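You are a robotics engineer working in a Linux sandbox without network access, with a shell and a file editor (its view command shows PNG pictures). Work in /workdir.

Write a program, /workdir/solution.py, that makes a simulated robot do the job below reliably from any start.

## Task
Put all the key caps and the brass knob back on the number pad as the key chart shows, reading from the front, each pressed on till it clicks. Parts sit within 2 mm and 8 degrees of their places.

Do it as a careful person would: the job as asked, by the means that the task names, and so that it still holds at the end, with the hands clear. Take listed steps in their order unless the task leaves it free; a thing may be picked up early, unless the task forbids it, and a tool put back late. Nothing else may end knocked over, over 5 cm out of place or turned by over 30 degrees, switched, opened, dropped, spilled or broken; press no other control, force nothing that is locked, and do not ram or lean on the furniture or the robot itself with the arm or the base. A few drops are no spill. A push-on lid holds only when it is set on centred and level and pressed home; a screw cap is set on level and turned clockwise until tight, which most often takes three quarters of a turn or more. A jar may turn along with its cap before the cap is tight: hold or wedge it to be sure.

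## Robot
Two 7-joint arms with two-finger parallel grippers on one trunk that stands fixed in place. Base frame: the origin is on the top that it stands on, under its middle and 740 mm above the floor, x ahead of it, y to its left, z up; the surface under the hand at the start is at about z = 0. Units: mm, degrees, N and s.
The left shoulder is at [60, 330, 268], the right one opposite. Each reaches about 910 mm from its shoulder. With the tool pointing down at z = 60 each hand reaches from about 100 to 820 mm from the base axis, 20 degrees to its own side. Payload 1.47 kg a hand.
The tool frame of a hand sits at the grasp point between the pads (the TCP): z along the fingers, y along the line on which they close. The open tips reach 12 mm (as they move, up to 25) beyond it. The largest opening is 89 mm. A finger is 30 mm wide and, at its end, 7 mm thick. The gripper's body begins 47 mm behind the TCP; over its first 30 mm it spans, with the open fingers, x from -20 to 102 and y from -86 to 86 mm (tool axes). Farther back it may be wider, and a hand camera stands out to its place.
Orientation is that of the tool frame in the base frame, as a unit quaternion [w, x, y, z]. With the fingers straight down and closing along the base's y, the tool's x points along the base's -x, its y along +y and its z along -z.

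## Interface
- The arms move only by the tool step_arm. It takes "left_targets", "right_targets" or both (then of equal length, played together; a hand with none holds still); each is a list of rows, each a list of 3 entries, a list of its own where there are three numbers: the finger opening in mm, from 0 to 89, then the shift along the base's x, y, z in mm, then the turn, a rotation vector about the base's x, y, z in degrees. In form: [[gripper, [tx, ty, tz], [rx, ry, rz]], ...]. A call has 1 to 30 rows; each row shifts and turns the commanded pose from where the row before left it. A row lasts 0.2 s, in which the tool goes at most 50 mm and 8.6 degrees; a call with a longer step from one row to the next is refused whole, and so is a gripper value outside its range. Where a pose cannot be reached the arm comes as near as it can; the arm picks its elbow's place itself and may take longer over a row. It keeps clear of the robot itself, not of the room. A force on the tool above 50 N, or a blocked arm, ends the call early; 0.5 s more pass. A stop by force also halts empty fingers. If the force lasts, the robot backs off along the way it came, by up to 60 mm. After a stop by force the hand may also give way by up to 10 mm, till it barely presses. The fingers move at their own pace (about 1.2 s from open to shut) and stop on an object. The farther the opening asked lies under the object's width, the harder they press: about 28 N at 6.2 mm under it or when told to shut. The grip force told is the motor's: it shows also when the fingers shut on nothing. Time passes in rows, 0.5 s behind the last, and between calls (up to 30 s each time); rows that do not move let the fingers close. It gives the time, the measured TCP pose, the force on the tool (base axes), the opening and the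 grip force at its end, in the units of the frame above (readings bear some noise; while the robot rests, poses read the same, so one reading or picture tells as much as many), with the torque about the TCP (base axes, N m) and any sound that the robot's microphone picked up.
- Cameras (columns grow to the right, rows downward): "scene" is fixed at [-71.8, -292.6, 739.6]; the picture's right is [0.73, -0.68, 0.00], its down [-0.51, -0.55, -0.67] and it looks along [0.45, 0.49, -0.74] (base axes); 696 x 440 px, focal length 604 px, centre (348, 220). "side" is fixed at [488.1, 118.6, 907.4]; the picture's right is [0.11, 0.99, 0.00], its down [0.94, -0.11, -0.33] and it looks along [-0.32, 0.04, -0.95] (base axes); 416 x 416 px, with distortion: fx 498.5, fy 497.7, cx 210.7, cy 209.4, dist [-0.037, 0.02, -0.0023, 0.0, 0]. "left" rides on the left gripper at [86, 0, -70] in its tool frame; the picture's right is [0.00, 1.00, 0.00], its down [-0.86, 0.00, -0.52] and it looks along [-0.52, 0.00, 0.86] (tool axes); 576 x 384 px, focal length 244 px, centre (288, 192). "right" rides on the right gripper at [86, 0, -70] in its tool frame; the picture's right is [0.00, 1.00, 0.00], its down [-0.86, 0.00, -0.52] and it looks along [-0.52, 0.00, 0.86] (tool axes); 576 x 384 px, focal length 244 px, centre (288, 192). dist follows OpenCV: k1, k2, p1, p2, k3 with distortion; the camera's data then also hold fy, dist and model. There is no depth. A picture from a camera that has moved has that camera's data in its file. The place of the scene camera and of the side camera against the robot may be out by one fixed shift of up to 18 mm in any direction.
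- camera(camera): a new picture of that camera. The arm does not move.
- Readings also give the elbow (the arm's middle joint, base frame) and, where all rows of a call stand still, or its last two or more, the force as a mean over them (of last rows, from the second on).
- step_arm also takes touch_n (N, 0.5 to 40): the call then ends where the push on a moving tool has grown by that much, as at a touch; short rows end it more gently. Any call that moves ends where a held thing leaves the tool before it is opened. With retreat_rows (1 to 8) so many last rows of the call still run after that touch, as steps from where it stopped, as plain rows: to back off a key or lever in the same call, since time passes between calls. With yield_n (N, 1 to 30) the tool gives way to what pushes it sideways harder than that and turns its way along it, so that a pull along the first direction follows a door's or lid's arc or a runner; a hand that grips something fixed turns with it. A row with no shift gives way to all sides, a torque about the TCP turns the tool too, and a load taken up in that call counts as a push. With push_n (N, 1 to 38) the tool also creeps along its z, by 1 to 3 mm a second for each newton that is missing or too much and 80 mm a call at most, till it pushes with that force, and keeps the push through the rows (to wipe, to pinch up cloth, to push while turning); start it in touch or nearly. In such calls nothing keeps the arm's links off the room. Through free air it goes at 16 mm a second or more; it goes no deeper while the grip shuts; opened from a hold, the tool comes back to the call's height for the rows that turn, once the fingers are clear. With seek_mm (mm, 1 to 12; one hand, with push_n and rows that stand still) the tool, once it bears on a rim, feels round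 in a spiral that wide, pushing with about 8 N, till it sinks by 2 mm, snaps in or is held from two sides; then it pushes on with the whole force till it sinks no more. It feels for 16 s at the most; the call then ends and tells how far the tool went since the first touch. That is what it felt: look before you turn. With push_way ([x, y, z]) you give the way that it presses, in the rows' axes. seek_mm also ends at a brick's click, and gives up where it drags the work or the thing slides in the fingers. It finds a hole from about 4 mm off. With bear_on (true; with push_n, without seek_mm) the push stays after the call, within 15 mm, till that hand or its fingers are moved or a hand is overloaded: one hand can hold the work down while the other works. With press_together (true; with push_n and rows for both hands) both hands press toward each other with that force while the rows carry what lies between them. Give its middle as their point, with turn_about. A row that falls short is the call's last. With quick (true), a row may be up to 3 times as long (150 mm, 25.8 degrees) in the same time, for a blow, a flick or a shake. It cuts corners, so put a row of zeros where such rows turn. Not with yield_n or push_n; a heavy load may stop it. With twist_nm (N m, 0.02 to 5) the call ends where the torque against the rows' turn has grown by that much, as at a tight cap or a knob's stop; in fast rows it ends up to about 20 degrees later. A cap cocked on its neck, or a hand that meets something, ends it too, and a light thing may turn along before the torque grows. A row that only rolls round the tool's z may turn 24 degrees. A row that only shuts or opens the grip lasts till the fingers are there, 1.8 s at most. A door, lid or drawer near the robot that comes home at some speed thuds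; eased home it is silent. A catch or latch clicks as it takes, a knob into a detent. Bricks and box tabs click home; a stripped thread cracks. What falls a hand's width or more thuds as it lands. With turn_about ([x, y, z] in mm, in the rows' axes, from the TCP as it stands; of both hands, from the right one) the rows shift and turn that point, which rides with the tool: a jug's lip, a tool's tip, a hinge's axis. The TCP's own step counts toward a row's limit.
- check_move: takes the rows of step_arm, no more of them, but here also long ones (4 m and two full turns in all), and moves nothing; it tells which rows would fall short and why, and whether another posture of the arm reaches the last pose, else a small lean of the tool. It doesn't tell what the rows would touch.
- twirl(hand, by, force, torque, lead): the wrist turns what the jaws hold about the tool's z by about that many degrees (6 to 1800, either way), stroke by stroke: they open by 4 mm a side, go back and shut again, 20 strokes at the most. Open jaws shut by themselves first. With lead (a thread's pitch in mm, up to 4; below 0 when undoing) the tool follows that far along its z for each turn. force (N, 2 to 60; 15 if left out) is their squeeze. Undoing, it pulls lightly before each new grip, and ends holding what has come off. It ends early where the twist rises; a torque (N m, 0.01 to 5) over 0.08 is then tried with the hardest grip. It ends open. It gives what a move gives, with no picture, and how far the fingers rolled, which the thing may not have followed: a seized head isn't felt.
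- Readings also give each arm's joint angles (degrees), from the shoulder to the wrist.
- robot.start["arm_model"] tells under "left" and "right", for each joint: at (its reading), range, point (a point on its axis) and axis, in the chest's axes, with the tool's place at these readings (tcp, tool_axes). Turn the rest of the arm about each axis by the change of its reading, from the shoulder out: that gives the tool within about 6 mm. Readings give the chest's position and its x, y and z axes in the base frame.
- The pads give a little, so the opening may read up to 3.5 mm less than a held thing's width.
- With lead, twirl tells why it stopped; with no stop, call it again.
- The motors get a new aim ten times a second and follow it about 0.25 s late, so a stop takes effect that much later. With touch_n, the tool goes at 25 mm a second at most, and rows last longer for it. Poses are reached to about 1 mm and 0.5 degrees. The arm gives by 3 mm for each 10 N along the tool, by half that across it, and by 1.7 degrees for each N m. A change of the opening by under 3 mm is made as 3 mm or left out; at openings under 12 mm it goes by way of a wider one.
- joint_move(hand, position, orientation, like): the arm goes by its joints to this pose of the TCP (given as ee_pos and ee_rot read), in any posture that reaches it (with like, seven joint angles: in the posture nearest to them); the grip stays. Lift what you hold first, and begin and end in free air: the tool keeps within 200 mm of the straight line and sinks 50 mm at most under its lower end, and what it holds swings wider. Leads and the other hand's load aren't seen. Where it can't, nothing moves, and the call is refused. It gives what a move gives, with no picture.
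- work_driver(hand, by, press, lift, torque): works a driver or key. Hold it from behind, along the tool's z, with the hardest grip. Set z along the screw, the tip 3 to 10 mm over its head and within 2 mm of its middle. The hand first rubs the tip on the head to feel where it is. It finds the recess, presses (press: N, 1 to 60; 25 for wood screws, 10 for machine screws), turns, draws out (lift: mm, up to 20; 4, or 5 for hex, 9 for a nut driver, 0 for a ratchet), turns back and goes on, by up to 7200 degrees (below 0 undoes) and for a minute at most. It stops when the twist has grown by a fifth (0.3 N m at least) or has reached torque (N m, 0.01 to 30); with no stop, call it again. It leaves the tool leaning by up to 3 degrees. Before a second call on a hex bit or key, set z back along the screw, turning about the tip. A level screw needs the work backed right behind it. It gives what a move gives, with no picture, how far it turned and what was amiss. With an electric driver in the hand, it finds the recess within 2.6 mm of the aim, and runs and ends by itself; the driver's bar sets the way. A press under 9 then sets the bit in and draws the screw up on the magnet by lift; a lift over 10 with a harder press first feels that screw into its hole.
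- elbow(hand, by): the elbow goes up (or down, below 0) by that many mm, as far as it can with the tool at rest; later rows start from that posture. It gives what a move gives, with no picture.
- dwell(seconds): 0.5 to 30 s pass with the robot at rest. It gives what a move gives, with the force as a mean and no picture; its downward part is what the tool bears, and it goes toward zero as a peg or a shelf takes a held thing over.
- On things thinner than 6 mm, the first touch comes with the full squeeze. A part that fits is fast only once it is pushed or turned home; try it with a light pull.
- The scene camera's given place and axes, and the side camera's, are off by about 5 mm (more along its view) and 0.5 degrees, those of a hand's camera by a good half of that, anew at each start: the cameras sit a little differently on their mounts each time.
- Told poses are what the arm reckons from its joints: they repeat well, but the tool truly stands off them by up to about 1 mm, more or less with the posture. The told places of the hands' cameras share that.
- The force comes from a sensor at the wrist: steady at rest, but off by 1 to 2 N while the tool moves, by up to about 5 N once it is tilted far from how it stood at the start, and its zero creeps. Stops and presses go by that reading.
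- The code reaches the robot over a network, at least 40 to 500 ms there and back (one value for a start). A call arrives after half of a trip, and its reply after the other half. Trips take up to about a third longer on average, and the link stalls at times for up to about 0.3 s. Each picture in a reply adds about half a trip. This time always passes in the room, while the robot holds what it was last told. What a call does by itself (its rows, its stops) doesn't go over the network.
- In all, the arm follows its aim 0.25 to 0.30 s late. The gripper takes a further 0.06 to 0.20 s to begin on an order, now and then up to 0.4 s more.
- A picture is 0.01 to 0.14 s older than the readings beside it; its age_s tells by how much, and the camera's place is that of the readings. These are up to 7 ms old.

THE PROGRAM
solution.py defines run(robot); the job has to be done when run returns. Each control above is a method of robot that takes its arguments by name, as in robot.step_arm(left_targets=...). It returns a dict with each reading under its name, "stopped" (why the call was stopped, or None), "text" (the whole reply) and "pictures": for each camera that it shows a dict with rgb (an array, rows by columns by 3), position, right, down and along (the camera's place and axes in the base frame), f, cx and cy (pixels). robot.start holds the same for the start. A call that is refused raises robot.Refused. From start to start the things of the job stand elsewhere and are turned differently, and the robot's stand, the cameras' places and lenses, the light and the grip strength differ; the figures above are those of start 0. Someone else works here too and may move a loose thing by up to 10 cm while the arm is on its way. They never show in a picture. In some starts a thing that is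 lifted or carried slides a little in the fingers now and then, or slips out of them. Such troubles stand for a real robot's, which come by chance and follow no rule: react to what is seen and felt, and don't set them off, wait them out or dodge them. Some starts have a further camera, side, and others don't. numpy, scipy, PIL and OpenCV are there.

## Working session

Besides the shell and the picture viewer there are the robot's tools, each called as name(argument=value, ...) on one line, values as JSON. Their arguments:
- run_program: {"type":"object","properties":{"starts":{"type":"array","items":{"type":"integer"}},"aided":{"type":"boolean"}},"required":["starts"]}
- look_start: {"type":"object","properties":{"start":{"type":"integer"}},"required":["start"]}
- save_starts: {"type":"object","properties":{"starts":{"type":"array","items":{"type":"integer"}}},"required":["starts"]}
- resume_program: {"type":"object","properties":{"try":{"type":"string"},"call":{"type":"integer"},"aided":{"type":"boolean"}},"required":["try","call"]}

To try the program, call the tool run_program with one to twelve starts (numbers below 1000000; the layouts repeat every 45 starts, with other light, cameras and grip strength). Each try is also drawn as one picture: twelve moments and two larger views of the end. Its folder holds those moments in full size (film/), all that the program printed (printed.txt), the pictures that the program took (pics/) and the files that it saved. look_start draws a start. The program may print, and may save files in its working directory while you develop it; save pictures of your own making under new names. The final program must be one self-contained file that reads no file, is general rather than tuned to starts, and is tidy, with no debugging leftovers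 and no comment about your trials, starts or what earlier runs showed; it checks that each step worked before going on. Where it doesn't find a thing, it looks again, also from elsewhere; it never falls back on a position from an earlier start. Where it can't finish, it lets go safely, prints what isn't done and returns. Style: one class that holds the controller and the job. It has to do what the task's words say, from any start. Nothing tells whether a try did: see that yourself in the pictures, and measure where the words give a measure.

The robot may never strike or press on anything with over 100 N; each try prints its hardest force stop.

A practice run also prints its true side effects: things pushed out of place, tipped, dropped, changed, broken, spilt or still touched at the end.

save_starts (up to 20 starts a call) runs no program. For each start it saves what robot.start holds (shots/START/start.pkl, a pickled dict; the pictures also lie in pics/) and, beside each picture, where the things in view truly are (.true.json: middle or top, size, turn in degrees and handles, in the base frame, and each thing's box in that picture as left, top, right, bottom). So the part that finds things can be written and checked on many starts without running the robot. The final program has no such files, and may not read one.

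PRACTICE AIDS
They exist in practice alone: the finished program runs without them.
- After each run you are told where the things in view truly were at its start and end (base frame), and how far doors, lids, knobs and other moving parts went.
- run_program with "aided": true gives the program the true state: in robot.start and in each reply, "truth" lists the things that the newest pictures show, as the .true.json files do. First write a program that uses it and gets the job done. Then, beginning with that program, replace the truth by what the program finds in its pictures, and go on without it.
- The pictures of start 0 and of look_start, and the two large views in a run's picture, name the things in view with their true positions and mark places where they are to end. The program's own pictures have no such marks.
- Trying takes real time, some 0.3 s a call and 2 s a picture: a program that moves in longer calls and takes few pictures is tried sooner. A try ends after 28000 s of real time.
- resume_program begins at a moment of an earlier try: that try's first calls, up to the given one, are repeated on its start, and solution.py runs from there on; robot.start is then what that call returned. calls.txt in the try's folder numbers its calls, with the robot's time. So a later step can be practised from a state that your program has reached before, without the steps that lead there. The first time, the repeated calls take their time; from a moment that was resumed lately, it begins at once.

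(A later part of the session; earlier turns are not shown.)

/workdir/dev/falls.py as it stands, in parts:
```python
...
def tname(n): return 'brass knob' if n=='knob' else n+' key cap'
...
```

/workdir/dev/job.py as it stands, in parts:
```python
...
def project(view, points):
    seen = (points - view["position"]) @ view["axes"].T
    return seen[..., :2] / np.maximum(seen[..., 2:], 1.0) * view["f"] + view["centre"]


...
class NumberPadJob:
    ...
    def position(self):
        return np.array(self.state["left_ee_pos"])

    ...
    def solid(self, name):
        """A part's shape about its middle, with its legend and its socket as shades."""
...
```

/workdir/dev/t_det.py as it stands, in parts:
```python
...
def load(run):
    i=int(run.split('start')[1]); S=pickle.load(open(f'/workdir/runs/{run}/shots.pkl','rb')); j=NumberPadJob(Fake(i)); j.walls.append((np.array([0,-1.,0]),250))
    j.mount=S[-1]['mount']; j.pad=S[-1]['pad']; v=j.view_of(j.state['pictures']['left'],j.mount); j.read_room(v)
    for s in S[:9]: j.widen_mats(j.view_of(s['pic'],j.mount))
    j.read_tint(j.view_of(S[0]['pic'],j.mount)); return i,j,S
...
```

```bash
cd /workdir; cat runs/030_start13/printed.txt | cut -c1-200; grep -n "^36[0-9] " runs/030_start13/log.txt | head -1; awk '/^355 /,/^404 /' runs/030_start13/log.txt | cut -c1-230
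```

```text
found 18
[66] DROP enter ([28.0, -10.0, 31.0], 44)
  -> 2 attempts True
[153] DROP two ([-17.0, -95.0, 10.0], 180)
  -> 3 attempts True
[290] DROP nine ([-33.0, -70.0, 10.0], 94)
  -> 2 attempts True
five the arm was stopped on its way
[401] DROP one ([101.0, -71.0, 9.0], 93)
[544] one: the arm was stopped (stopped in row 2 (left hand): the held thing left the tool; the commanded pose is now the measured one)
[685] one: the pad is not seen where it was
[720] one: the pad is not seen where it was
[754] one: the pad is not seen where it was
  -> 7 attempts False
min room 11 calls 763 t 1477.5
400:360 step_ t 661.7 [318.6, 189.0, 80.4] F [0.2, 0.1, 0.4] op 17.2 22.8 q [ -83  -34   94  137 -132  -50   70]  cl [126  64  42  55] 
355 joint t 657.2 [372.6, 154.4, 109.1] F [1.0, -0.2, 0.3] op 17.2 23.2 q [ -66  -30   76  145 -115  -37   62] 0 cl [100  72  35  82] 
356 joint t 658.3 [334.7, 191.3, 102.2] F [0.3, -0.4, -0.1] op 17.2 23.1 q [ -70  -30   77  144 -127  -44   64] 1 cl [128  73  36  75] 
357 joint t 659.4 [295.8, 232.9, 104.9] F [0.0, 0.0, -0.2] op 17.2 23.4 q [ -74  -30   78  144 -139  -50   68] 0 cl [158  69  35  79] 
358 step_ t 660.3 [295.6, 232.3, 80.3] F [0.3, 0.0, -0.1] op 17.2 23.3 q [ -79  -29   85  145 -136  -45   66]  cl [146  68  35  54] 
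359 PICTURE 65 set_on nine
   pad 12 [-0.3   0.13 -0.17 -0.04] 0.17
   held 0.95 [-0.4  0.5]
360 step_ t 661.7 [318.6, 189.0, 80.4] F [0.2, 0.1, 0.4] op 17.2 22.8 q [ -83  -34   94  137 -132  -50   70]  cl [126  64  42  55] 
361 step_ t 663.1 [317.8, 189.4, 63.8] F [0.5, 0.0, 0.1] op 17.2 23.0 q [ -86  -35   98  139 -129  -47   68]  cl [118  67  41  37] 
362 step_ t 666.8 [317.7, 189.3, 56.0] F [0.3, 0.0, 0.2] op 17.2 23.3 q [ -87  -35   99  139 -128  -46   67]  cl [115  68  41  30] ['stopped in row 15 (left hand): touch']
   sunk [-0.1 -0.2 -3. ] 56.0
363 step_ t 668.5 [317.7, 189.3, 56.0] F [0.3, -0.3, 0.3] op 23.2 0.0 q [ -87  -35   99  139 -128  -46   67]  cl [115  68  41  30] 
364 step_ t 669.4 [317.8, 190.2, 76.9] F [0.2, -0.1, 0.1] op 23.2 0.0 q [ -83  -35   94  138 -131  -49   69]  cl [125  64  42  51] 
365 step_ t 670.6 [315.3, 214.8, 76.3] F [0.5, 0.3, -0.2] op 0.0 20.6 q [ -85  -33   92  141 -132  -48   65]  cl [127  75  39  50] 
366 PICTURE 66 skew_on_stem nine
   sits nine 0.94 [ 0.3 -0.1] -0.1
367 step_ t 671.8 [317.0, 189.1, 76.1] F [0.7, -0.4, -0.2] op 0.0 20.7 q [ -83  -35   94  138 -130  -50   69]  cl [125  61  42  50] 
368 step_ t 673.0 [317.5, 189.7, 64.7] F [0.3, -0.1, 0.3] op 0.0 20.8 q [ -86  -35   97  139 -129  -47   68]  cl [119  67  41  39] 
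369 step_ t 677.1 [317.4, 190.0, 60.9] F [-1.6, 0.6, 10.1] op 0.0 21.8 q [ -86  -35   98  139 -129  -47   67]  cl [117  67  41  35] ['heard: snap']
   press 5 1.3 1 10.1
five grip (90, 0) 0.15
370 step_ t 678.6 [317.4, 189.6, 106.2] F [0.4, -0.2, 0.1] op 0.0 21.0 q [ -78  -35   88  136 -134  -54   72]  cl [140  58  40  80] 
371 joint t 680.4 [253.0, 47.5, 105.7] F [0.4, 0.0, 0.0] op 0.0 20.5 q [ -65  -34  102  125 -137  -55   25] 3 cl [190  38  37  80] 
372 step_ t 681.3 [253.5, 48.3, 85.8] F [0.1, -0.1, 0.4] op 0.0 20.7 q [ -67  -35  105  126 -134  -52   23]  cl [193  32  40  60] 
373 PICTURE 67 grasp five
374 step_ t 684.1 [253.2, 48.1, 43.9] F [0.1, -0.1, -0.1] op 0.0 20.9 q [ -72  -38  111  128 -128  -48   18]  cl [179  20  46  18] 
375 step_ t 686.5 [253.4, 48.0, 40.1] F [0.2, -0.1, 0.1] op 0.0 21.6 q [ -73  -39  112  128 -127  -47   17]  cl [176  19  47  14] ['stopped in row 9 (left hand): touch']
376 step_ t 687.4 [253.5, 48.0, 44.0] F [0.1, -0.2, 0.0] op 0.0 20.6 q [ -72  -39  111  128 -128  -48   18]  cl [178  19  46  18] 
377 step_ t 688.9 [253.4, 47.9, 44.8] F [0.2, -0.1, -0.2] op 24.8 0.0 q [ -72  -39  111  128 -128  -48   18]  cl [178  19  46  19] 
378 step_ t 691.8 [253.0, 47.6, 33.2] F [0.4, -0.2, -0.1] op 24.8 0.2 q [ -74  -39  113  128 -126  -47   17]  cl [173  16  47   7] 
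379 step_ t 693.7 [253.0, 47.6, 33.3] F [0.3, -0.2, 0.2] op 17.2 23.2 q [ -74  -39  113  128 -126  -47   16]  cl [173  16  47   7] 
   top 15.84 depth 7.52 opening 17.2 [-0.1  0.4 17.5]
380 step_ t 695.0 [252.7, 47.8, 105.3] F [0.6, -0.4, 0.3] op 17.2 23.4 q [ -64  -35  101  125 -135  -55   24]  cl [192  35  39  80] 
381 joint t 696.0 [268.7, 78.6, 107.9] F [-0.2, 0.0, -0.5] op 17.2 23.2 q [ -65  -34   97  129 -136  -54   17] 0 cl [197  42  38  82] 
382 joint t 697.1 [279.9, 109.5, 109.8] F [0.3, 0.0, 0.1] op 17.2 23.5 q [ -65  -33   93  132 -137  -53   11] 0 cl [189  49  37  84] 
383 joint t 698.4 [286.9, 137.4, 110.0] F [0.5, -0.1, -0.4] op 8.0 0.0 q [ -66  -34   88  135 -136  -53    2] 1 cl [183  48  38  84] ['stopped (left hand): the held thing left the tool']
one grip (90, 0) 0.11
384 joint t 699.9 [317.4, 98.2, 105.6] F [0.4, -0.3, -0.2] op 8.0 0.2 q [ -79  -34  103  124 -137  -55    8] 2 cl [155  49  37  80] 
385 step_ t 701.3 [316.4, 98.6, 85.9] F [0.4, 0.1, -0.1] op 0.0 22.7 q [ -81  -36  106  125 -135  -52    6]  cl [146  47  40  60] 
386 PICTURE 68 grasp one
387 step_ t 704.1 [316.4, 98.1, 44.2] F [0.4, 0.1, 0.1] op 0.0 22.7 q [ -86  -39  112  127 -128  -48    3]  cl [125  42  46  18] 
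388 step_ t 706.4 [316.2, 98.0, 40.1] F [0.1, -0.2, 0.8] op 0.0 22.5 q [ -87  -39  112  127 -127  -48    2]  cl [122  42  46  14] ['stopped in row 8 (left hand): touch']
389 step_ t 707.3 [316.1, 98.0, 44.2] F [0.5, -0.1, 0.0] op 0.0 22.5 q [ -86  -39  112  127 -128  -48    3]  cl [125  42  46  19] 
390 step_ t 709.0 [316.1, 98.1, 44.1] F [0.3, -0.2, -0.1] op 24.8 0.0 q [ -86  -39  112  127 -128  -48    3]  cl [125  42  46  18] 
391 step_ t 711.9 [316.1, 97.7, 34.8] F [0.1, 0.1, 0.3] op 24.8 0.0 q [ -87  -40  113  127 -126  -47    2]  cl [120  42  47   9] 
392 step_ t 712.8 [316.3, 97.7, 33.7] F [0.2, -0.3, 0.3] op 24.8 0.1 q [ -88  -40  113  127 -126  -47    2]  cl [119  42  47   8] 
393 step_ t 714.7 [316.3, 97.7, 33.6] F [0.4, -0.2, 0.5] op 17.2 23.5 q [ -88  -40  113  127 -126  -47    2]  cl [119  42  47   8] 
   top 15.84 depth 7.22 opening 17.2 [ 0.3  0.2 17.8]
394 step_ t 716.0 [315.7, 98.4, 105.6] F [0.4, 0.3, 0.2] op 17.2 22.6 q [ -78  -36  102  124 -136  -55    9]  cl [155  44  39  79] 
395 joint t 717.1 [319.4, 130.9, 107.6] F [0.2, -0.2, 0.3] op 17.2 23.2 q [ -78  -34   97  128 -137  -54    2] 0 cl [154  53  38  82] 
396 joint t 718.1 [318.3, 161.0, 109.0] F [0.2, -0.1, 0.1] op 17.2 23.6 q [ -77  -32   93  132 -138  -52   -3] 0 cl [156  64  36  83] 
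397 joint t 719.1 [312.4, 190.5, 107.9] F [0.5, 0.0, 0.2] op 17.2 23.2 q [ -76  -32   87  137 -138  -52  -11] 0 cl [161  67  36  82] 
398 joint t 720.2 [302.4, 216.6, 104.9] F [0.3, -0.6, 0.1] op 17.2 23.1 q [ -74  -30   82  141 -139  -50  -18] 0 cl [169  67  35  79] 
399 step_ t 721.1 [302.8, 216.7, 105.0] F [0.4, -0.3, -0.3] op 17.2 23.1 q [ -75  -30   83  141 -139  -50  -18]  cl [169  67  35  79] 
400 step_ t 723.0 [302.8, 216.7, 104.9] F [0.0, -0.3, -0.3] op 25.2 0.1 q [ -75  -30   83  141 -139  -50  -18]  cl [169  67  35  79] 
401 PICTURE 69 run one
402 joint t 724.2 [302.8, 216.7, 104.9] F [0.2, -0.2, -0.3] op 25.2 0.0 q [ -75  -30   83  141 -139  -50  -18] 0 cl [169  67  35  79] 
403 step_ t 726.1 [302.8, 216.7, 104.9] F [0.3, -0.3, -0.2] op 0.0 20.8 q [ -75  -30   83  141 -139  -50  -18]  cl [169  67  35  79] 
404 PICTURE 70 seek one
```

```bash
cd /workdir; awk '/^404 /,/^548 /' runs/030_start13/log.txt | grep -v " joint " | sed 's/ q \[.*cl \[[^]]*\]//' | cut -c1-200
```

```text
404 PICTURE 70 seek one
406 PICTURE 71 seek one
408 PICTURE 72 seek one
410 PICTURE 73 seek one
412 PICTURE 74 seek one
414 PICTURE 75 seek one
416 PICTURE 76 seek one
418 PICTURE 77 seek one
one sought [303. 217.] 0.42 ([273.6, 128.4, 6.4], [-0.07, 0.23, -0.97]) False
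one hold [-68. -10. 273. 129.  32.  25.  18.  45.] 3.61
420 step_ t 772.3 [274.0, 128.8, 105.1] F [0.5, -0.3, 0.6] op 24.8 0.2 
421 step_ t 775.1 [273.3, 128.7, 50.1] F [0.5, 0.0, 0.5] op 24.8 0.1 
422 step_ t 780.5 [273.8, 128.6, 31.6] F [0.6, -0.6, 0.2] op 24.8 0.1 
423 step_ t 782.1 [273.8, 128.6, 31.6] F [0.4, -0.5, 0.3] op 18.0 18.3 
424 step_ t 783.9 [272.9, 128.8, 104.8] F [1.1, -0.3, 0.0] op 18.0 17.1 
430 step_ t 793.8 [287.9, 103.4, 42.8] F [1.0, -0.4, 0.5] op 18.0 17.5 
431 step_ t 797.0 [288.8, 103.9, 32.5] F [1.3, 0.0, 1.0] op 18.0 17.7 ['stopped in row 13 (left hand): touch']
432 step_ t 798.7 [288.8, 103.9, 32.5] F [1.2, 0.2, 0.5] op 28.4 0.1 
433 step_ t 800.0 [288.6, 103.5, 105.1] F [1.5, -0.1, 0.6] op 28.4 0.1 
435 step_ t 803.8 [289.9, 86.3, 105.2] F [0.2, -0.1, 0.3] op 0.0 20.9 
436 PICTURE 78 seek one
438 PICTURE 79 seek one
440 PICTURE 80 seek one
442 PICTURE 81 seek one
one sought [290.  86.] 0.41 ([288.9, 88.0, 11.8], [0.05, -1.0, -0.05]) False
one hold [ 93. -10. 289.  84.  35.  25.  18.  45.] 1.36
444 step_ t 831.1 [289.1, 83.4, 104.7] F [0.1, 0.2, 0.1] op 24.8 0.1 
445 step_ t 833.8 [289.0, 83.8, 53.0] F [0.2, -0.2, -0.3] op 24.8 0.1 
446 step_ t 839.1 [289.2, 83.8, 35.4] F [0.4, -0.3, 0.4] op 24.8 0.0 
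447 step_ t 840.8 [289.2, 83.8, 35.5] F [0.5, -0.4, 0.6] op 18.0 16.9 
448 step_ t 842.5 [289.0, 83.8, 105.0] F [-0.2, -0.3, 0.4] op 18.0 17.1 
452 step_ t 850.5 [288.7, 103.3, 43.3] F [1.3, -0.2, 0.2] op 18.0 16.6 
453 step_ t 853.7 [288.7, 103.4, 32.4] F [0.9, -0.6, 0.4] op 18.0 16.1 ['stopped in row 13 (left hand): touch']
454 step_ t 855.2 [288.7, 103.4, 32.4] F [1.3, -0.6, 0.3] op 28.0 0.0 
455 step_ t 856.5 [288.3, 103.4, 104.7] F [0.9, -0.5, 0.5] op 28.0 0.0 
457 step_ t 860.3 [289.5, 86.3, 105.3] F [0.3, 0.2, 0.3] op 0.0 21.4 
458 PICTURE 82 seek one
460 PICTURE 83 seek one
462 PICTURE 84 seek one
464 PICTURE 85 seek one
466 PICTURE 86 seek one
468 PICTURE 87 seek one
470 PICTURE 88 seek one
472 PICTURE 89 seek one
one sought [289.  86.] 0.34 ([317.3, 189.6, 30.1], [0.02, -0.01, 1.0]) False
one hold [-87.   0. 317. 190.  56.  25.  18.   0.] 0.56
474 step_ t 907.4 [317.7, 190.0, 104.7] F [0.3, -0.2, 0.5] op 24.8 0.1 
475 step_ t 909.4 [317.5, 189.7, 73.4] F [0.6, -0.4, 0.2] op 24.8 0.0 
476 step_ t 914.6 [317.8, 189.7, 55.5] F [0.5, 0.0, 0.1] op 24.8 0.0 
477 step_ t 916.9 [317.8, 189.6, 55.6] F [0.3, -0.2, 0.5] op 17.2 16.5 
478 step_ t 918.4 [316.8, 189.6, 104.9] F [1.1, -0.5, -4.4] op 17.2 16.3 
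482 step_ t 924.1 [338.5, 93.7, 68.3] F [0.3, -0.3, -1.7] op 17.2 16.5 ['stopped in row 2 (left hand): touch']
483 step_ t 925.4 [337.6, 94.4, 105.3] F [0.3, -0.1, -4.1] op 17.2 16.7 
487 step_ t 931.1 [249.6, 69.7, 66.6] F [0.5, 0.0, -3.6] op 17.2 16.6 ['stopped in row 2 (left hand): touch']
488 step_ t 932.4 [250.0, 69.9, 105.7] F [0.4, -0.4, -3.8] op 17.2 16.3 
490 step_ t 936.0 [273.4, 53.8, 66.7] F [1.0, 0.0, -4.0] op 17.2 16.4 ['stopped in row 2 (left hand): touch']
491 step_ t 937.3 [273.5, 53.8, 105.1] F [0.5, -0.1, -3.8] op 17.2 16.4 
493 step_ t 940.8 [250.5, 46.0, 70.4] F [0.3, -0.1, -3.5] op 17.2 15.5 ['stopped in row 2 (left hand): touch']
494 step_ t 942.0 [249.5, 46.1, 105.1] F [0.4, -0.1, -4.4] op 17.2 16.1 
505 step_ t 954.2 [330.0, 349.7, 69.7] F [0.3, -0.3, -3.2] op 17.2 16.5 ['stopped in row 2 (left hand): touch']
506 step_ t 955.5 [329.8, 349.5, 104.6] F [0.4, -0.6, -4.3] op 17.2 16.0 
515 step_ t 966.2 [250.2, 94.2, 66.0] F [0.3, -0.1, -3.7] op 17.2 16.7 ['stopped in row 2 (left hand): touch']
516 step_ t 967.4 [249.4, 93.9, 104.8] F [0.2, -0.4, -3.9] op 17.2 16.5 
525 step_ t 978.4 [353.7, 333.7, 64.0] F [0.4, -0.5, -3.7] op 17.2 15.9 ['stopped in row 2 (left hand): touch']
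526 step_ t 979.6 [353.8, 334.0, 104.9] F [0.2, 0.0, -4.3] op 17.2 15.8 
529 step_ t 984.2 [313.7, 374.4, 73.0] F [0.5, -0.2, -4.0] op 17.2 15.6 ['stopped in row 2 (left hand): touch']
530 step_ t 985.4 [313.6, 373.7, 105.0] F [0.2, -0.3, -3.5] op 17.2 15.4 
543 step_ t 1002.4 [321.7, 397.8, 73.9] F [0.9, -0.3, -2.4] op 14.8 17.1 ['stopped in row 2 (left hand): touch']
544 step_ t 1003.6 [321.6, 398.5, 103.8] F [0.5, -0.1, 0.5] op 10.8 0.2 ['stopped in row 2 (left hand): the held thing left the tool']
one: the arm was stopped (stopped in row 2 (left hand): the held thing left the tool; the commanded pose is now the measured one)
547 step_ t 1010.3 [322.0, 398.9, 105.0] F [0.6, -0.2, 0.1] op 0.0 22.7 
548 PICTURE 90 seek one
```

```bash
cd /workdir; cat > dev/lg.sh <<'E'
#!/bin/bash
# lg.sh RUN from to
awk -v a=$2 -v b=$3 '{ if ($1 ~ /^[0-9]+$/) n=$1; if (n>=a && n<=b) print }' /workdir/runs/$1/log.txt | grep -v " joint .*\] $" | grep -v PICTURE | sed 's/ q \[.*cl \[[^]]*\]//; s/step_ t [0-9.]* //; s/stopped in row//; s/(left hand)//' | cut -c1-170
E
chmod +x dev/lg.sh; for s in 10 44 38; do echo == $s; grep -E "DROP|attempts" runs/030_start$s/printed.txt; grep -nE "sought| hold |touched" runs/030_start$s/log.txt | cut -c1-150; done
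```

```text
== 10
[65] DROP enter ([-1.0, -30.0, 31.0], 141)
  -> 3 attempts True
[177] DROP minus ([34.0, 136.0, 10.0], 180)
  -> 3 attempts True
[293] DROP six ([23.0, 2.0, 31.0], 42)
  -> 2 attempts True
[376] DROP lock ([-42.0, 91.0, 6.0], 0)
  -> 1 attempts True
[443] DROP zero []
  -> 7 attempts False
79:enter sought [334. 152.] 0.51 ([336.5, 141.3, 30.4], [0.57, -0.17, -0.8]) False
80:enter hold [147.   0. 337. 141.  55.  46.  37.  45.] 3.7
109:enter sought [297.  68.] 0.59 ([298.1, 67.4, 12.6], [0.07, -1.0, -0.06]) False
110:enter hold [-266.  -10.  298.   63.   35.   44.   37.   45.] 1.75
136:enter sought [297.  68.] 0.63 ([298.3, 74.1, 9.8], [-0.0, -0.0, 1.0]) True
214:minus sought [339. 210.] 0.5 ([381.5, 304.1, 9.3], [0.01, 0.0, -1.0]) False
215:minus hold [161. -20. 390. 301.  36.  25.  18.  45.] 3.8
244:minus sought [306.  67.] 0.35 ([305.4, 67.4, 12.2], [-0.04, -1.0, -0.05]) False
245:minus hold [ 88. -10. 305.  63.  36.  25.  18.  45.] 1.36
269:minus sought [298.  68.] 0.52 ([298.3, 74.0, 9.6], [-0.01, 0.0, 1.0]) True
337:six sought [357. 169.] 0.4 ([362.2, 170.8, 30.3], [0.14, -0.63, 0.76]) False
338:six hold [ 89.   0. 362. 171.  56.  28.  18.  40.] 0.75
362:six sought [299.  66.] 0.47 ([297.7, 66.6, 9.3], [0.02, -0.02, 1.0]) True
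445:lock sought [354. 204.] 0.49 ([302.6, 263.5, 5.4], [-0.01, 0.0, 1.0]) True
521:zero sought [343. 211.] 0.64 ([317.6, 260.2, 7.7], [0.06, 0.11, -0.99]) False
522:zero hold [270. -10. 318. 265.  33.  26.  18.  45.] 3.81
549:zero sought [290.  67.] 0.63 ([289.3, 51.9, 9.9], [0.02, -0.0, -1.0]) False
550:zero hold [-88. -20. 289.  60.  34.  25.  18.  45.] 3.58
572:zero sought [274.  58.] 0.63 ([273.3, 41.8, 9.7], [0.0, -0.01, -1.0]) False
573:zero hold [267. -20. 274.  50.  36.  25.  18.  45.] 3.58
595:zero sought [274.  58.] 0.62 ([272.8, 41.3, 9.6], [-0.02, -0.0, -1.0]) False
596:zero hold [267. -20. 273.  50.  36.  25.  18.  45.] 3.58
618:zero sought [275.  58.] 0.63 ([272.9, 40.2, 9.7], [0.02, -0.01, -1.0]) False
619:zero hold [267. -20. 273.  49.  36.  25.  18.  45.] 3.59
641:zero sought [274.  59.] 0.63 ([273.0, 39.8, 9.5], [0.01, -0.0, -1.0]) False
642:zero hold [-93. -20. 273.  48.  36.  25.  18.  45.] 3.58
647:   touched [-0.4 -0.5 -0.2]
666:zero sought [275.  58.] 0.61 ([272.8, 38.5, 9.5], [0.0, -0.0, -1.0]) False
667:zero hold [-93. -20. 273.  47.  37.  25.  18.  45.] 3.71
== 44
[84] DROP plus ([52.0, -10.0, 31.0], 158)
  -> 7 attempts False
[272] DROP knob ([28.0, -2.0, 33.0], 135)
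  -> 7 attempts False
[417] DROP four ([-25.0, 4.0, 31.0], 37)
  -> 7 attempts False
97:plus sought [298. 428.] 0.46 ([324.6, 445.4, 30.0], [-0.25, -0.02, -0.97]) False
98:plus hold [  4. -10. 320. 445.  58.  25.  18.  45.] 3.37
124:plus sought [255. 341.] 0.47 ([254.2, 362.1, 9.8], [-0.02, -0.02, -1.0]) False
125:plus hold [-87. -20. 254. 371.  33.  25.  18.  45.] 3.64
149:plus sought [255. 340.] 0.5 ([254.6, 355.5, 9.1], [0.0, -0.01, -1.0]) False
150:plus hold [-87. -20. 254. 364.  34.  25.  18.  45.] 3.62
174:plus sought [255. 340.] 0.5 ([254.9, 357.0, 8.9], [-0.02, -0.0, -1.0]) False
175:plus hold [-88. -20. 255. 366.  34.  25.  18.  45.] 3.63
199:plus sought [255. 341.] 0.51 ([254.4, 356.8, 9.4], [-0.01, -0.0, -1.0]) False
200:plus hold [-88. -20. 254. 365.  34.  25.  18.  45.] 3.63
224:plus sought [256. 340.] 0.47 ([254.5, 357.2, 9.1], [-0.02, -0.03, -1.0]) False
225:plus hold [-88. -20. 254. 366.  34.  25.  18.  45.] 3.78
252:plus sought [247. 308.] 0.52 ([246.9, 324.2, 9.3], [-0.0, -0.01, -1.0]) False
253:plus hold [-87. -20. 247. 333.  34.  25.  18.  45.] 3.63
309:knob sought [257. 460.] 0.26 ([298.5, 452.2, 32.2], [0.02, -0.71, -0.71]) False
310:knob hold [-88.   0. 298. 452.  56.  27.  20. -20.] 3.16
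336:knob sought [240. 292.] 0.2 ([244.3, 294.8, 13.2], [-1.0, -0.01, 0.02]) True
337:knob hold [  1.   0. 244. 295.  37.  27.  20.  45.] 2.02
343:   touched [-0.  -0.2  3.9]
356:knob sought [244. 295.] 0.17 ([244.2, 294.6, 13.5], [-1.0, -0.01, 0.02]) True
374:knob sought [245. 295.] 0.19 ([244.3, 294.8, 13.5], [-1.0, -0.02, 0.01]) True
392:knob sought [244. 294.] 0.2 ([244.3, 294.8, 13.4], [-1.0, -0.01, 0.03]) True
410:knob sought [244. 294.] 0.18 ([244.3, 294.8, 13.3], [-1.0, -0.03, 0.02]) True
428:knob sought [244. 294.] 0.18 ([244.4, 294.8, 13.4], [-1.0, -0.0, 0.02]) True
470:four sought [259. 458.] 0.42 ([245.8, 454.5, 30.6], [-0.36, -0.47, 0.8]) False
471:four hold [ 80.   0. 246. 455.  56.  29.  18.  35.] 1.0
500:four sought [247. 325.] 0.54 ([248.4, 324.5, 21.1], [-0.01, -0.01, 1.0]) True
502:four hold [-80.   0. 245. 326.  34.  25.  18.   0.] 1.21
507:   touched [0.8 0.3 6.4]
522:four sought [245. 326.] 0.51 ([248.4, 324.3, 21.1], [0.0, 0.01, 1.0]) True
540:four sought [246. 323.] 0.5 ([248.5, 324.4, 21.1], [0.0, 0.0, 1.0]) True
542:four hold [101.   0. 245. 326.  34.  25.  18.   0.] 1.26
548:   touched [ 0.1 -0.   6.6]
562:four sought [245. 326.] 0.52 ([248.6, 324.4, 21.2], [0.0, -0.01, 1.0]) True
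564:four hold [-79.  10. 246. 322.  34.  25.  18.  10.] 1.38
585:four sought [256. 340.] 0.53 ([258.1, 340.0, 21.0], [0.0, -0.02, 1.0]) True
== 38
[79] DROP nine ([-145.0, 14.0, 8.0], 93)
  -> 7 attempts False
[327] DROP knob ([0.0, -44.0, 28.0], 89)
  -> 2 attempts True
[413] DROP enter ([-18.0, -2.0, 30.0], 45)
  -> 2 attempts True
[503] DROP six ([-12.0, 100.0, 9.0], 180)
  -> 3 attempts True
100:nine sought [284. 256.] 0.39 ([322.0, 172.4, 9.8], [0.0, 0.01, 1.0]) False
101:nine hold [-75.   0. 322. 172.  34.  25.  18.   0.] 0.54
135:nine sought [311. 399.] 0.3 ([274.3, 385.6, 9.4], [-0.03, -0.0, 1.0]) False
136:nine hold [  0.   0. 274. 386.  33.  25.  18.   0.] 0.6
171:nine sought [320. 167.] 0.31 ([262.2, 118.7, 9.4], [-0.01, 0.01, 1.0]) False
172:nine hold [ 17.   0. 262. 119.  33.  25.  18.   0.] 0.55
201:nine sought [263. 391.] -inf False False
218:nine sought [295. 271.] 0.32 ([352.9, 379.5, 9.6], [0.0, 0.04, 1.0]) False
219:nine hold [-36.   0. 353. 379.  34.  25.  18.   0.] 0.54
248:nine sought [279. 120.] 0.35 ([279.4, 119.0, 9.4], [-0.0, -0.0, 1.0]) False
249:nine hold [  4.   0. 279. 119.  33.  25.  18.   0.] 0.56
280:nine sought [351. 167.] 0.27 ([390.0, 169.9, 8.5], [-0.07, 0.05, 1.0]) False
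281:nine hold [  5.   0. 390. 170.  33.  25.  18.   5.] 0.59
313:nine sought [279. 120.] 0.33 ([344.4, 90.7, 9.2], [-0.0, -0.01, 1.0]) False
314:nine hold [ 22.   0. 344.  91.  33.  25.  18.   0.] 0.58
359:knob sought [293. 260.] 0.27 ([298.9, 226.9, 28.4], [-0.77, -0.63, 0.06]) False
360:knob hold [ 39. -10. 296. 224.  54.  27.  20.  45.] 1.21
387:knob sought [319.  88.] 0.61 ([318.0, 93.1, 11.3], [-0.01, 0.0, 1.0]) True
457:enter sought [281. 296.] 0.5 ([278.1, 267.9, 31.2], [-0.05, 0.72, 0.69]) False
458:enter hold [-85.   0. 278. 268.  56.  44.  37.  45.] 0.92
494:enter sought [255. 159.] 0.63 ([256.6, 158.7, 9.8], [-0.02, -0.01, 1.0]) True
569:six sought [272. 309.] 0.51 ([276.4, 370.1, 9.5], [-0.0, 0.01, -1.0]) False
570:six hold [-260.  -20.  278.  362.   36.   25.   18.   45.] 3.66
610:six sought [264. 159.] -inf False False
631:six sought [295. 271.] -0.19 False False
642:six sought [394. 159.] -0.05 False False
655:six sought [199. 272.] -inf False False
666:six sought [138. 193.] -inf False False
679:six sought [151.  94.] -0.11 False False
689:six sought [230.  34.] -0.3 False False
706:six sought [329.  47.] 0.39 ([265.7, 159.3, 12.5], [-0.99, -0.07, -0.11]) False
707:six hold [  4. -10. 261. 159.  36.  25.  18.  45.] 1.48
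741:six sought [264. 159.] 0.38 ([271.5, 160.6, 9.1], [0.01, -0.03, 1.0]) True
```

```bash
cd /workdir; for s in 0 21 31 4; do echo == $s; cut -c1-150 runs/030_start$s/printed.txt | head -30; grep -E "sought| hold |touched" runs/030_start$s/log.txt | cut -c1-150 | head -24; done; grep PICTURE runs/030_start38/log.txt | awk '$1>595 && $1<612'
```

```text
== 0
found 18
[65] DROP three ([5.0, -2.0, 31.0], 44)
  -> 3 attempts True
[207] DROP one ([0.0, -100.0, 10.0], 0)
  -> 1 attempts True
[269] DROP knob ([-2.0, -94.0, 14.0], 90)
  -> 2 attempts True
[357] DROP divide ([-9.0, 6.0, 33.0], 89)
divide ! no clear way for the arm
divide ! no clear way for the arm
divide ! no clear way for the arm
divide ! no clear way for the arm
  -> 4 attempts False
min room 6 calls 721 t 1561.4
three sought [314. 127.] 0.3 ([385.9, 243.5, 9.1], [-0.02, 0.01, 1.0]) False
three hold [-96.   0. 386. 243.  33.  25.  18.   0.] 0.53
three sought [361.  16.] 0.37 ([317.5, 124.9, 30.4], [0.16, 0.7, 0.69]) False
three hold [-96.   0. 318. 125.  56.  27.  18.  45.] 0.62
three sought [369. 247.] 0.45 ([369.3, 245.5, 9.0], [-0.0, 0.01, 1.0]) True
one sought [323. 115.] 0.47 ([303.8, 28.5, 8.8], [-0.0, 0.0, 1.0]) True
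knob sought [306.  79.] 0.22 ([302.6, 33.4, 12.4], [0.08, 1.0, 0.05]) True
knob hold [266. -10. 303.  38.  36.  27.  20.  45.] 1.22
knob sought [304.  23.] 0.58 ([295.7, 24.6, 11.1], [0.01, -0.02, 1.0]) True
divide sought [304. 160.] -0.02 False False
divide sought [318. 285.] -0.21 False False
divide sought [434. 160.] -0.04 False False
divide sought [213. 252.] -inf False False
divide sought [174. 160.] -0.07 False False
divide sought [213.  68.] 0.04 ([295.1, 99.1, 32.0], [1.0, -0.09, 0.02]) False
divide sought [304.  30.] 0.08 ([304.5, 134.0, 32.0], [0.18, 0.97, 0.16]) False
divide sought [396.  68.] -0.05 False False
divide sought [424. 367.] 0.08 ([488.2, 377.7, 19.1], [-0.05, 0.27, -0.96]) False
divide sought [304. 400.] -inf False False
divide sought [185. 367.] -inf False False
divide sought [ 97. 280.] -inf False False
divide sought [304. 160.] -0.16 False False
divide sought [318. 285.] 0.03 ([423.4, 246.9, 16.8], [0.8, -0.0, 0.6]) False
divide sought [434. 160.] -0.05 False False
== 21
found 18
[66] DROP knob ([10.0, 8.0, 35.0], 78)
  -> 0 attempts False
[249] DROP five ([24.0, -32.0, 28.0], 23)
[346] five: it did not go onto its stem
[427] five: it did not go onto its stem
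[510] five: it did not go onto its stem
[593] five: it did not go onto its stem
[674] five: it did not go onto its stem
[757] five: it did not go onto its stem
  -> 7 attempts False
min room 10 calls 767 t 1473.4
knob sought [346. 172.] 0.07 ([340.0, 183.1, 35.3], [-0.29, 0.93, 0.24]) False
knob sought [476. 172.] -inf False False
knob sought [438. 264.] 0.17 ([339.9, 183.1, 35.2], [-0.28, 0.93, 0.25]) False
knob sought [346. 302.] -inf False False
knob sought [254. 264.] -inf False False
knob sought [216. 172.] -inf False False
knob sought [254.  80.] -inf False False
knob sought [346.  42.] -inf False False
knob sought [438.  80.] -inf False False
knob sought [516. 342.] -inf False False
knob sought [408. 404.] -inf False False
knob sought [284. 404.] -inf False False
knob sought [176. 342.] -inf False False
knob sought [114. 234.] -inf False False
knob sought [114. 110.] -inf False False
knob sought [176.   2.] -inf False False
knob sought [284. -60.] -inf False False
knob sought [408. -60.] -inf False False
knob sought [516.   2.] -inf False False
five sought [356. 149.] 0.41 ([352.0, 141.8, 27.3], [-0.38, 0.04, 0.92]) False
five hold [-185.    0.  352.  142.   52.   25.   18.  -20.] 0.57
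five sought [298.  32.] 0.5 ([297.9, 31.7, 9.2], [-0.0, 0.0, 1.0]) True
five sought [297.  32.] 0.49 ([297.3, 32.1, 9.0], [-0.0, -0.01, 1.0]) True
five sought [298.  31.] 0.5 ([298.8, 30.7, 9.2], [-0.01, 0.01, 1.0]) True
== 31
found 18
[73] DROP minus ([11.0, 27.0, 32.0], 139)
  -> 3 attempts True
[183] DROP nine ([-0.0, 77.0, 6.0], 0)
  -> 1 attempts True
knob the arm was stopped (stopped in row 3 (left hand): the held thing left the tool; the commanded pose is now the measured one)
[255] DROP times ([-10.0, -35.0, 28.0], 93)
  -> 2 attempts True
[357] DROP eight ([-85.0, -50.0, 6.0], 0)
[380] eight: it does not lie as it was seen
[394] eight: it does not lie as it was seen
[408] eight: it does not lie as it was seen
[422] eight: it does not lie as it was seen
[446] eight: the arm was stopped (stopped in row 2 (left hand): the held thing left the tool; the commanded pose is now the measured one)
  -> 6 attempts True
min room 26 calls 484 t 1040.8
minus sought [282. 499.] 0.47 ([291.3, 528.4, 31.2], [0.65, 0.07, -0.76]) False
minus hold [-177.    0.  291.  528.   56.   26.   18.   45.] 3.43
minus sought [344. 357.] 0.32 ([344.6, 355.5, 12.1], [-0.01, 1.0, -0.08]) False
minus hold [-89. -10. 345. 360.  36.  25.  18.  45.] 1.25
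minus sought [344. 357.] 0.52 ([344.1, 348.7, 9.7], [0.01, -0.01, 1.0]) True
nine sought [280. 546.] 0.27 ([279.8, 579.1, 5.3], [-0.03, -0.01, 1.0]) True
times sought [286. 481.] 0.17 ([270.7, 466.9, 27.3], [-0.54, -0.84, -0.06]) False
times sought [282. 356.] 0.38 ([270.6, 466.9, 27.4], [-0.52, -0.85, -0.06]) False
times hold [ 58. -10. 268. 463.  56.  25.  18.  45.] 1.86
times sought [344. 358.] 0.43 ([345.1, 356.0, 9.5], [0.01, -0.0, 1.0]) True
eight sought [289. 482.] 0.34 ([194.9, 450.6, 5.6], [-0.03, -0.0, 1.0]) True
eight sought [191. 450.] 0.31 ([194.6, 450.9, 5.6], [0.0, -0.04, 1.0]) True
eight sought [192. 447.] 0.39 ([194.8, 450.8, 5.5], [-0.02, -0.02, 1.0]) True
eight sought [188. 449.] 0.35 ([194.8, 450.5, 5.6], [-0.02, -0.01, 1.0]) True
eight sought [190. 446.] 0.4 ([194.8, 450.6, 5.9], [-0.02, 0.01, 1.0]) True
eight hold [215.   0. 189. 448.  34.  25.  18.   0.] 1.21
eight sought [344. 350.] 0.44 ([349.2, 350.6, 9.5], [0.0, 0.03, 1.0]) True
== 4
min room 24 calls 39 t 67.1
Traceback (most recent call last):
  File "/workdir/dev/job.py", line 434, in swing_to
    self.state = self.robot.joint_move(hand="left", position=position.tolist(),
                 ~~~~~~~~~~~~~~~~~~~~~^^^^^^^^^^^^^^^^^^^^^^^^^^^^^^^^^^^^^^^^^
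  File "/workdir/dev/harness.py", line 12, in call
    try: r=f(**kw)
           ~^^^^^^
Refused: it found no way there; nothing moved

During handling of the above exception, another exception occurred:

Traceback (most recent call last):
  File "/workdir/dev/job.py", line 434, in swing_to
    self.state = self.robot.joint_move(hand="left", position=position.tolist(),
                 ~~~~~~~~~~~~~~~~~~~~~^^^^^^^^^^^^^^^^^^^^^^^^^^^^^^^^^^^^^^^^^
  File "/workdir/dev/harness.py", line 12, in call
    try: r=f(**kw)
           ~^^^^^^
596 PICTURE 127 seek six
599 PICTURE 128 seek six
602 PICTURE 129 seek six
605 PICTURE 130 seek six
608 PICTURE 131 seek six
610 PICTURE 132 seek six
```

```bash
cd /workdir; cat dev/t_fall.py; cat dev/t_neg.py; cat dev/falls.py; grep -n "def setup" -A22 dev/est.py; grep -n "def draw" -A14 dev/est.py; sed -n 1,25p dev/t_det.py
```

```text
from falls import *
import job
from est import setup,draw
C=cases(); rows=[]; good=[]; t0=time.time(); job.print=lambda *a:0
for k,c in list(enumerate(C))[int(sys.argv[1])::2]:
    if len(c['pics'])<2: continue
    j,views=setup(c); t=c['t']; t1=time.time()
    sc,ce,R=j.fit_solid(views,c['name'],np.array(t['centre'][:2])+(20,-10),110); t2=time.time()
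    tilt=np.degrees(np.arccos(R[2,2])); d=ce-t['centre']
    ok=np.linalg.norm(d)<2.6 and abs(tilt-t['tilt'])<10
    j.state=dict(j.state); j.state['left_joint angles']=c['shots'][8]['state']['left_joint angles']
    w=j.choose_hold(c['name'],ce,R)
    if w:
        h=w[0]; R0=facing(h.yaw,h.lean); after=np.degrees(np.arccos((facing(h.yaw,h.last_lean)@R0.T@R[:,2])[2])); tips=h.position+R0[:,2]*25
        w=f"lean {h.lean}>{h.last_lean} w{h.width:.0f} off {((ce-tips)@R0).round()[::2]} after {after:.0f}"
    print(k,c['name'],t['tilt'],'%.2f'%sc,'' if ok else ('BAD',d.round(1),round(tilt)),w,'%.0f+%.0fs'%(t2-t1,time.time()-t2))
    if 60<t['tilt']<150: r=draw(c,j,views,ce,R); cv2.putText(r,f"{k} {c['name']}",(3,12),0,0.45,(255,255,0)); cv2.imwrite(f'/tmp/side{k:02}.png',r[...,::-1])
from est import *
P.update(eval('dict(%s)'%sys.argv[1])) if len(sys.argv)>1 else 0
C=cases(); rows=[]; out=[]
for k,c in enumerate(C):
    if len(c['pics'])<2: continue
    j,views=setup(c); t=c['t']; rng=np.random.default_rng(k); ce=np.array(t['centre'])
    pos=fit_solid(j,views,c['name'],ce[:2],14,rng)
    TOPS['x']=(34,34) if max(TOPS[c['name']])<30 else (50,50); j.loose['x']=(1,np.r_[ce[:2],60],0)
    sc,ce,R,info=fit_solid(j,views,c['name'],ce[:2],110,rng)
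    if sc>-9: out.append((sc-pos[0],k,c['name'],pos[0],sc,pos[3][1],info,draw(c,j,views,ce,R)))
out.sort(key=lambda o:-o[0])
for o in out[:12]: print(o[1],o[2],'%.2f %.2f'%o[3:5],o[5],o[6]); cv2.putText(o[-1],f"{o[1]} {o[2]}",(3,12),0,0.45,(255,255,0))
print('max neg',max(o[4] for o in out),'min pos',min(o[3] for o in out))
rows=[o[-1] for o in out[:12]]
cv2.imwrite('/tmp/b.png',np.vstack([np.hstack(rows[i:i+3]) for i in range(0,len(rows),3)])[...,::-1])
import sys; sys.path.insert(0,'/workdir/dev')
from job import *
import pickle,glob,os,time
np.set_printoptions(suppress=True,precision=2,linewidth=200)
def tname(n): return 'brass knob' if n=='knob' else n+' key cap'
def cases(prefix='029'):
    out=[]
    for d in sorted(glob.glob(f'/workdir/runs/{prefix}*')):
        S=pickle.load(open(d+'/shots.pkl','rb')); st=pickle.load(open(d+'/states.pkl','rb'))
        class R: start=pickle.load(open(d+'/start.pkl','rb'))
        names=list(dict.fromkeys(s['tag'].split()[1] for s in S if s['tag'].startswith('fallen')))
        for i,n in enumerate(names):
            ss=[s for s in S if s['tag']=='fallen '+n]; j=NumberPadJob(R); j.__dict__.update(pickle.loads(st[ss[0]['n']-1]))
            T={t['name']:t for t in ss[-1]['truth']}
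            out.append(dict(run=os.path.basename(d),name=n,j=j,pics=[s['pic'] for s in ss],t=T[tname(n)],T=T,before=names[:i],shots=S))
    return out
if __name__=='__main__':
    C=cases(); rows=[]; a,b=int(sys.argv[1]),int(sys.argv[2]); print(len(C),[len(c['pics']) for c in C])
    for k,c in list(enumerate(C))[a:b]:
        j=c['j']; t=[]
        for p in c['pics']:
            v=j.view_of(p,j.mount); u=project(v,np.array(c['t']['centre'])); t.append(cv2.resize(cv2.getRectSubPix(p['rgb'],(70,70),tuple(u)),None,fx=2,fy=2,interpolation=cv2.INTER_CUBIC))
        while len(t)<4: t.append(t[0]*0)
        r=np.hstack(t); cv2.putText(r,f"{k} {c['name']} {c['t']['tilt']}",(3,12),0,0.45,(255,255,0)); rows.append(r)
    while len(rows)%3: rows.append(rows[0]*0)
    cv2.imwrite('/tmp/a.png',np.vstack([np.hstack(rows[i:i+3]) for i in range(0,len(rows),3)])[...,::-1])
109:def setup(c):
110-    j=c['j']
111-    for n in c['before']:
112-        t=c['T'][tname(n)]; j.loose[n]=(1,np.r_[t['centre'][:2],t['foot_top_z'][1]],t['yaw'])
113-    for n in list(TOPS):
114-        t=c['T'].get(tname(n))
115-        if t and n!=c['name'] and n not in j.seated: j.loose[n]=(1,np.r_[t['centre'][:2],t['foot_top_z'][1]],t['yaw'])
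116-    return j,[j.view_of(p,j.mount) for p in c['pics']]
117-def draw(c,j,views,ce,R):
118-    S=solid(j,c['name']); t=[]
119-    for v,p in zip(views,c['pics']):
120-        u=project(v,ce); im=cv2.resize(cv2.getRectSubPix(p['rgb'],(70,70),tuple(u-.5)),None,fx=2,fy=2,interpolation=cv2.INTER_CUBIC)
121-        f=(v['position']-ce)@R@S.normals.T>8
122-        for e,s in zip(S.edges,S.sides):
123-            if f[s].any():
124-                a,b=((project(v,e@R.T+ce)-u)*2+69.5); cv2.line(im,tuple((a*16).astype(int)),tuple((b*16).astype(int)),(255,0,255) if e[:,2].min()>3 else (255,255,0),1,cv2.LINE_AA,4)
125-        t.append(im)
126-    while len(t)<4: t.append(t[0]*0)
127-    return np.hstack(t[:4])
128-if __name__=='__main__':
129-    reach=int(sys.argv[1]); P.update(eval('dict(%s)'%sys.argv[2])) if len(sys.argv)>2 else 0
130-    C=cases(); rows=[]; good=[]; t0=time.time()
131-    for k,c in enumerate(C):
117:def draw(c,j,views,ce,R):
118-    S=solid(j,c['name']); t=[]
119-    for v,p in zip(views,c['pics']):
120-        u=project(v,ce); im=cv2.resize(cv2.getRectSubPix(p['rgb'],(70,70),tuple(u-.5)),None,fx=2,fy=2,interpolation=cv2.INTER_CUBIC)
121-        f=(v['position']-ce)@R@S.normals.T>8
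122-        for e,s in zip(S.edges,S.sides):
123-            if f[s].any():
124-                a,b=((project(v,e@R.T+ce)-u)*2+69.5); cv2.line(im,tuple((a*16).astype(int)),tuple((b*16).astype(int)),(255,0,255) if e[:,2].min()>3 else (255,255,0),1,cv2.LINE_AA,4)
125-        t.append(im)
126-    while len(t)<4: t.append(t[0]*0)
127-    return np.hstack(t[:4])
128-if __name__=='__main__':
129-    reach=int(sys.argv[1]); P.update(eval('dict(%s)'%sys.argv[2])) if len(sys.argv)>2 else 0
130-    C=cases(); rows=[]; good=[]; t0=time.time()
131-    for k,c in enumerate(C):
import sys; sys.path.insert(0,'/workdir/dev')
from job import *
import pickle,time,re
from truth import truth
class Fake:
    def __init__(s,i): s.start=pickle.load(open(f'/workdir/shots/{i%45}/start.pkl','rb'))
def load(run):
    i=int(run.split('start')[1]); S=pickle.load(open(f'/workdir/runs/{run}/shots.pkl','rb')); j=NumberPadJob(Fake(i)); j.walls.append((np.array([0,-1.,0]),250))
    j.mount=S[-1]['mount']; j.pad=S[-1]['pad']; v=j.view_of(j.state['pictures']['left'],j.mount); j.read_room(v)
    for s in S[:9]: j.widen_mats(j.view_of(s['pic'],j.mount))
    j.read_tint(j.view_of(S[0]['pic'],j.mount)); return i,j,S
if __name__=='__main__':
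  for run in sys.argv[1:]:
    i,j,S=load(run); T=truth(i%45); print(run,j.tint); good={}; bad=[]; t0=time.time(); n=0
    for k,s in enumerate(S):
        if s['tag']!='survey': continue
        v=j.view_of(s['pic'],j.mount); spot=unproject(v,np.array([[288,125.]]),16)[0,:2]; n+=1
        for name,(sc,p,yaw) in j.parts_in(v,spot,240).items():
            t=T.get('brass knob' if name=='knob' else name+' key cap')
            ok=(np.linalg.norm(p[:2]-t['centre'][:2])<4 and(name=='knob' or abs(wrap(yaw-t['yaw']))<12)) if t else min(np.linalg.norm(p[:2]-t['centre'][:2]) for t in T.values())>15 and min(abs(cv2.pointPolygonTest(m,tuple(p[:2]),True)) if cv2.pointPolygonTest(m,tuple(p[:2]),False)<0 else 0 for m in j.mats)==0
            if ok: good.setdefault(name,[]).append('%d'%(sc*100)+('/%+d'%round(wrap(yaw-t['yaw'])) if t and name!='knob' else ''))
            else: bad.append((k,name,round(float(sc),2),p[:2].astype(int).tolist()))
    print(' ',{n:' '.join(good.get(n,[])) for n in TOPS}); print('  bad',[b for b in bad if b[2]>.6],round((time.time()-t0)/n,1),'s')
```

```bash
cd /workdir; cat > dev/seeks.py <<'E'
"""cases: every look_round of runs"""
from falls import *
import job
def seeks(prefix='030'):
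    out=[]
    for d in sorted(glob.glob(f'/workdir/runs/{prefix}*')):
        S=pickle.load(open(d+'/shots.pkl','rb')); st=pickle.load(open(d+'/states.pkl','rb'))
        class R: start=pickle.load(open(d+'/start.pkl','rb'))
        groups=[]
        for k,s in enumerate(S):
            s['k']=k
            if not s['tag'].startswith('seek'): continue
            g=groups and groups[-1]
            if g and g[-1]['k']==k-1 and g[-1]['tag']==s['tag'] and len(g)<4 and np.linalg.norm(np.subtract(g[0]['state']['left_ee_pos'][:2],s['state']['left_ee_pos'][:2]))<4: g.append(s)
            else: groups.append([s])
        j0=NumberPadJob(R)
        import copy
        for g in groups:
            n=g[0]['tag'].split()[1]; j=copy.copy(j0); j.__dict__.update(pickle.loads(st[g[-1]['n']-1]))
            T={t['name']:t for s in g for t in s['truth'] or []}
            out.append(dict(run=os.path.basename(d),name=n,j=j,pics=[s['pic'] for s in g],t=T.get(tname(n)),T=T,spot=np.array(g[0]['state']['left_ee_pos'][:2]),ks=[s['k'] for s in g]))
    return out
def draw(c,j,views,ce,R,lines=True):
    S=j.solid(c['name']); t=[]
    for v,p in zip(views,c['pics']):
        u=project(v,ce); im=cv2.resize(cv2.getRectSubPix(p['rgb'],(70,70),tuple(u-.5)),None,fx=2,fy=2,interpolation=cv2.INTER_CUBIC)
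        f=(v['position']-ce)@R@S.normals.T>8
        for e,s in zip(S.edges,S.sides):
            if f[s].any() and lines:
                a,b=((project(v,e@R.T+ce)-u)*2+69.5); cv2.line(im,tuple((a*16).astype(int)),tuple((b*16).astype(int)),(255,0,255) if e[:,2].min()>3 else (255,255,0),1,cv2.LINE_AA,4)
        t.append(im)
    while len(t)<4: t.append(t[0]*0)
    return np.hstack(t[:4])
if __name__=='__main__':
    C=seeks(); print(len(C))
    for k,c in enumerate(C):
        if (c['run'],c['name']) in [('030_start0','divide'),('030_start21','knob'),('030_start38','six'),('030_start44','knob'),('030_start31','times'),('030_start38','nine')] and c['t']:
            d=np.linalg.norm(c['t']['centre'][:2]-c['spot'])
            if d<130: print(k,c['run'],c['name'],c['ks'],round(d),c['t']['tilt'])
E
python dev/seeks.py
```

```text
189
10 030_start0 divide [73, 74, 75, 76] 27 89
16 030_start0 divide [97, 98, 99, 100] 113 89
17 030_start0 divide [101, 102, 103, 104] 104 89
18 030_start0 divide [105, 106, 107, 108] 113 89
20 030_start0 divide [111, 112, 113, 114] 27 89
21 030_start0 divide [115, 116, 117, 118] 112 89
26 030_start0 divide [135, 136, 137, 138] 112 89
27 030_start0 divide [139, 140, 141, 142] 103 89
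28 030_start0 divide [143, 144, 145, 146] 0 89
29 030_start0 divide [147, 148, 149, 150] 112 89
31 030_start0 divide [153, 154, 155, 156] 26 89
37 030_start0 divide [177, 178, 179, 180] 113 89
38 030_start0 divide [181, 182, 183, 184] 103 89
39 030_start0 divide [185, 186, 187, 188] 112 89
41 030_start0 divide [191, 192, 193, 194] 27 89
47 030_start0 divide [215, 216, 217, 218] 113 89
48 030_start0 divide [219, 220, 221, 222] 103 89
49 030_start0 divide [223, 224, 225, 226] 112 89
97 030_start21 knob [15, 16, 17, 18] 13 78
99 030_start21 knob [23, 24, 25, 26] 127 78
100 030_start21 knob [27, 28, 29, 30] 1 78
101 030_start21 knob [31, 32, 33, 34] 118 78
102 030_start21 knob [35, 36, 37, 38] 118 78
103 030_start21 knob [39, 40, 41, 42] 125 78
126 030_start31 times [45, 46, 47, 48] 21 93
127 030_start31 times [49, 50, 51, 52] 111 93
128 030_start31 times [53, 54, 55, 56] 1 93
129 030_start31 times [57, 58, 59, 60] 3 0
155 030_start38 six [102, 103, 104, 105] 61 180
156 030_start38 six [106, 107, 108, 109] 1 180
157 030_start38 six [110, 111, 112, 113] 2 93
158 030_start38 six [114, 115, 116, 117] 115 93
160 030_start38 six [122, 123, 124, 125] 129 93
161 030_start38 six [126, 127, 128, 129] 129 93
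166 030_start38 six [146, 147, 148, 149] 1 93
167 030_start38 six [150, 151, 152, 153] 7 0
175 030_start44 knob [48, 49, 50, 51] 43 135
176 030_start44 knob [52, 53, 54, 55] 0 135
177 030_start44 knob [56, 57, 58, 59] 5 90
178 030_start44 knob [60, 61, 62, 63] 1 90
179 030_start44 knob [65, 66, 67, 68] 1 90
180 030_start44 knob [70, 71, 72, 73] 1 90
181 030_start44 knob [75, 76, 77, 78] 1 90
182 030_start44 knob [80, 81, 82, 83] 1 90
```

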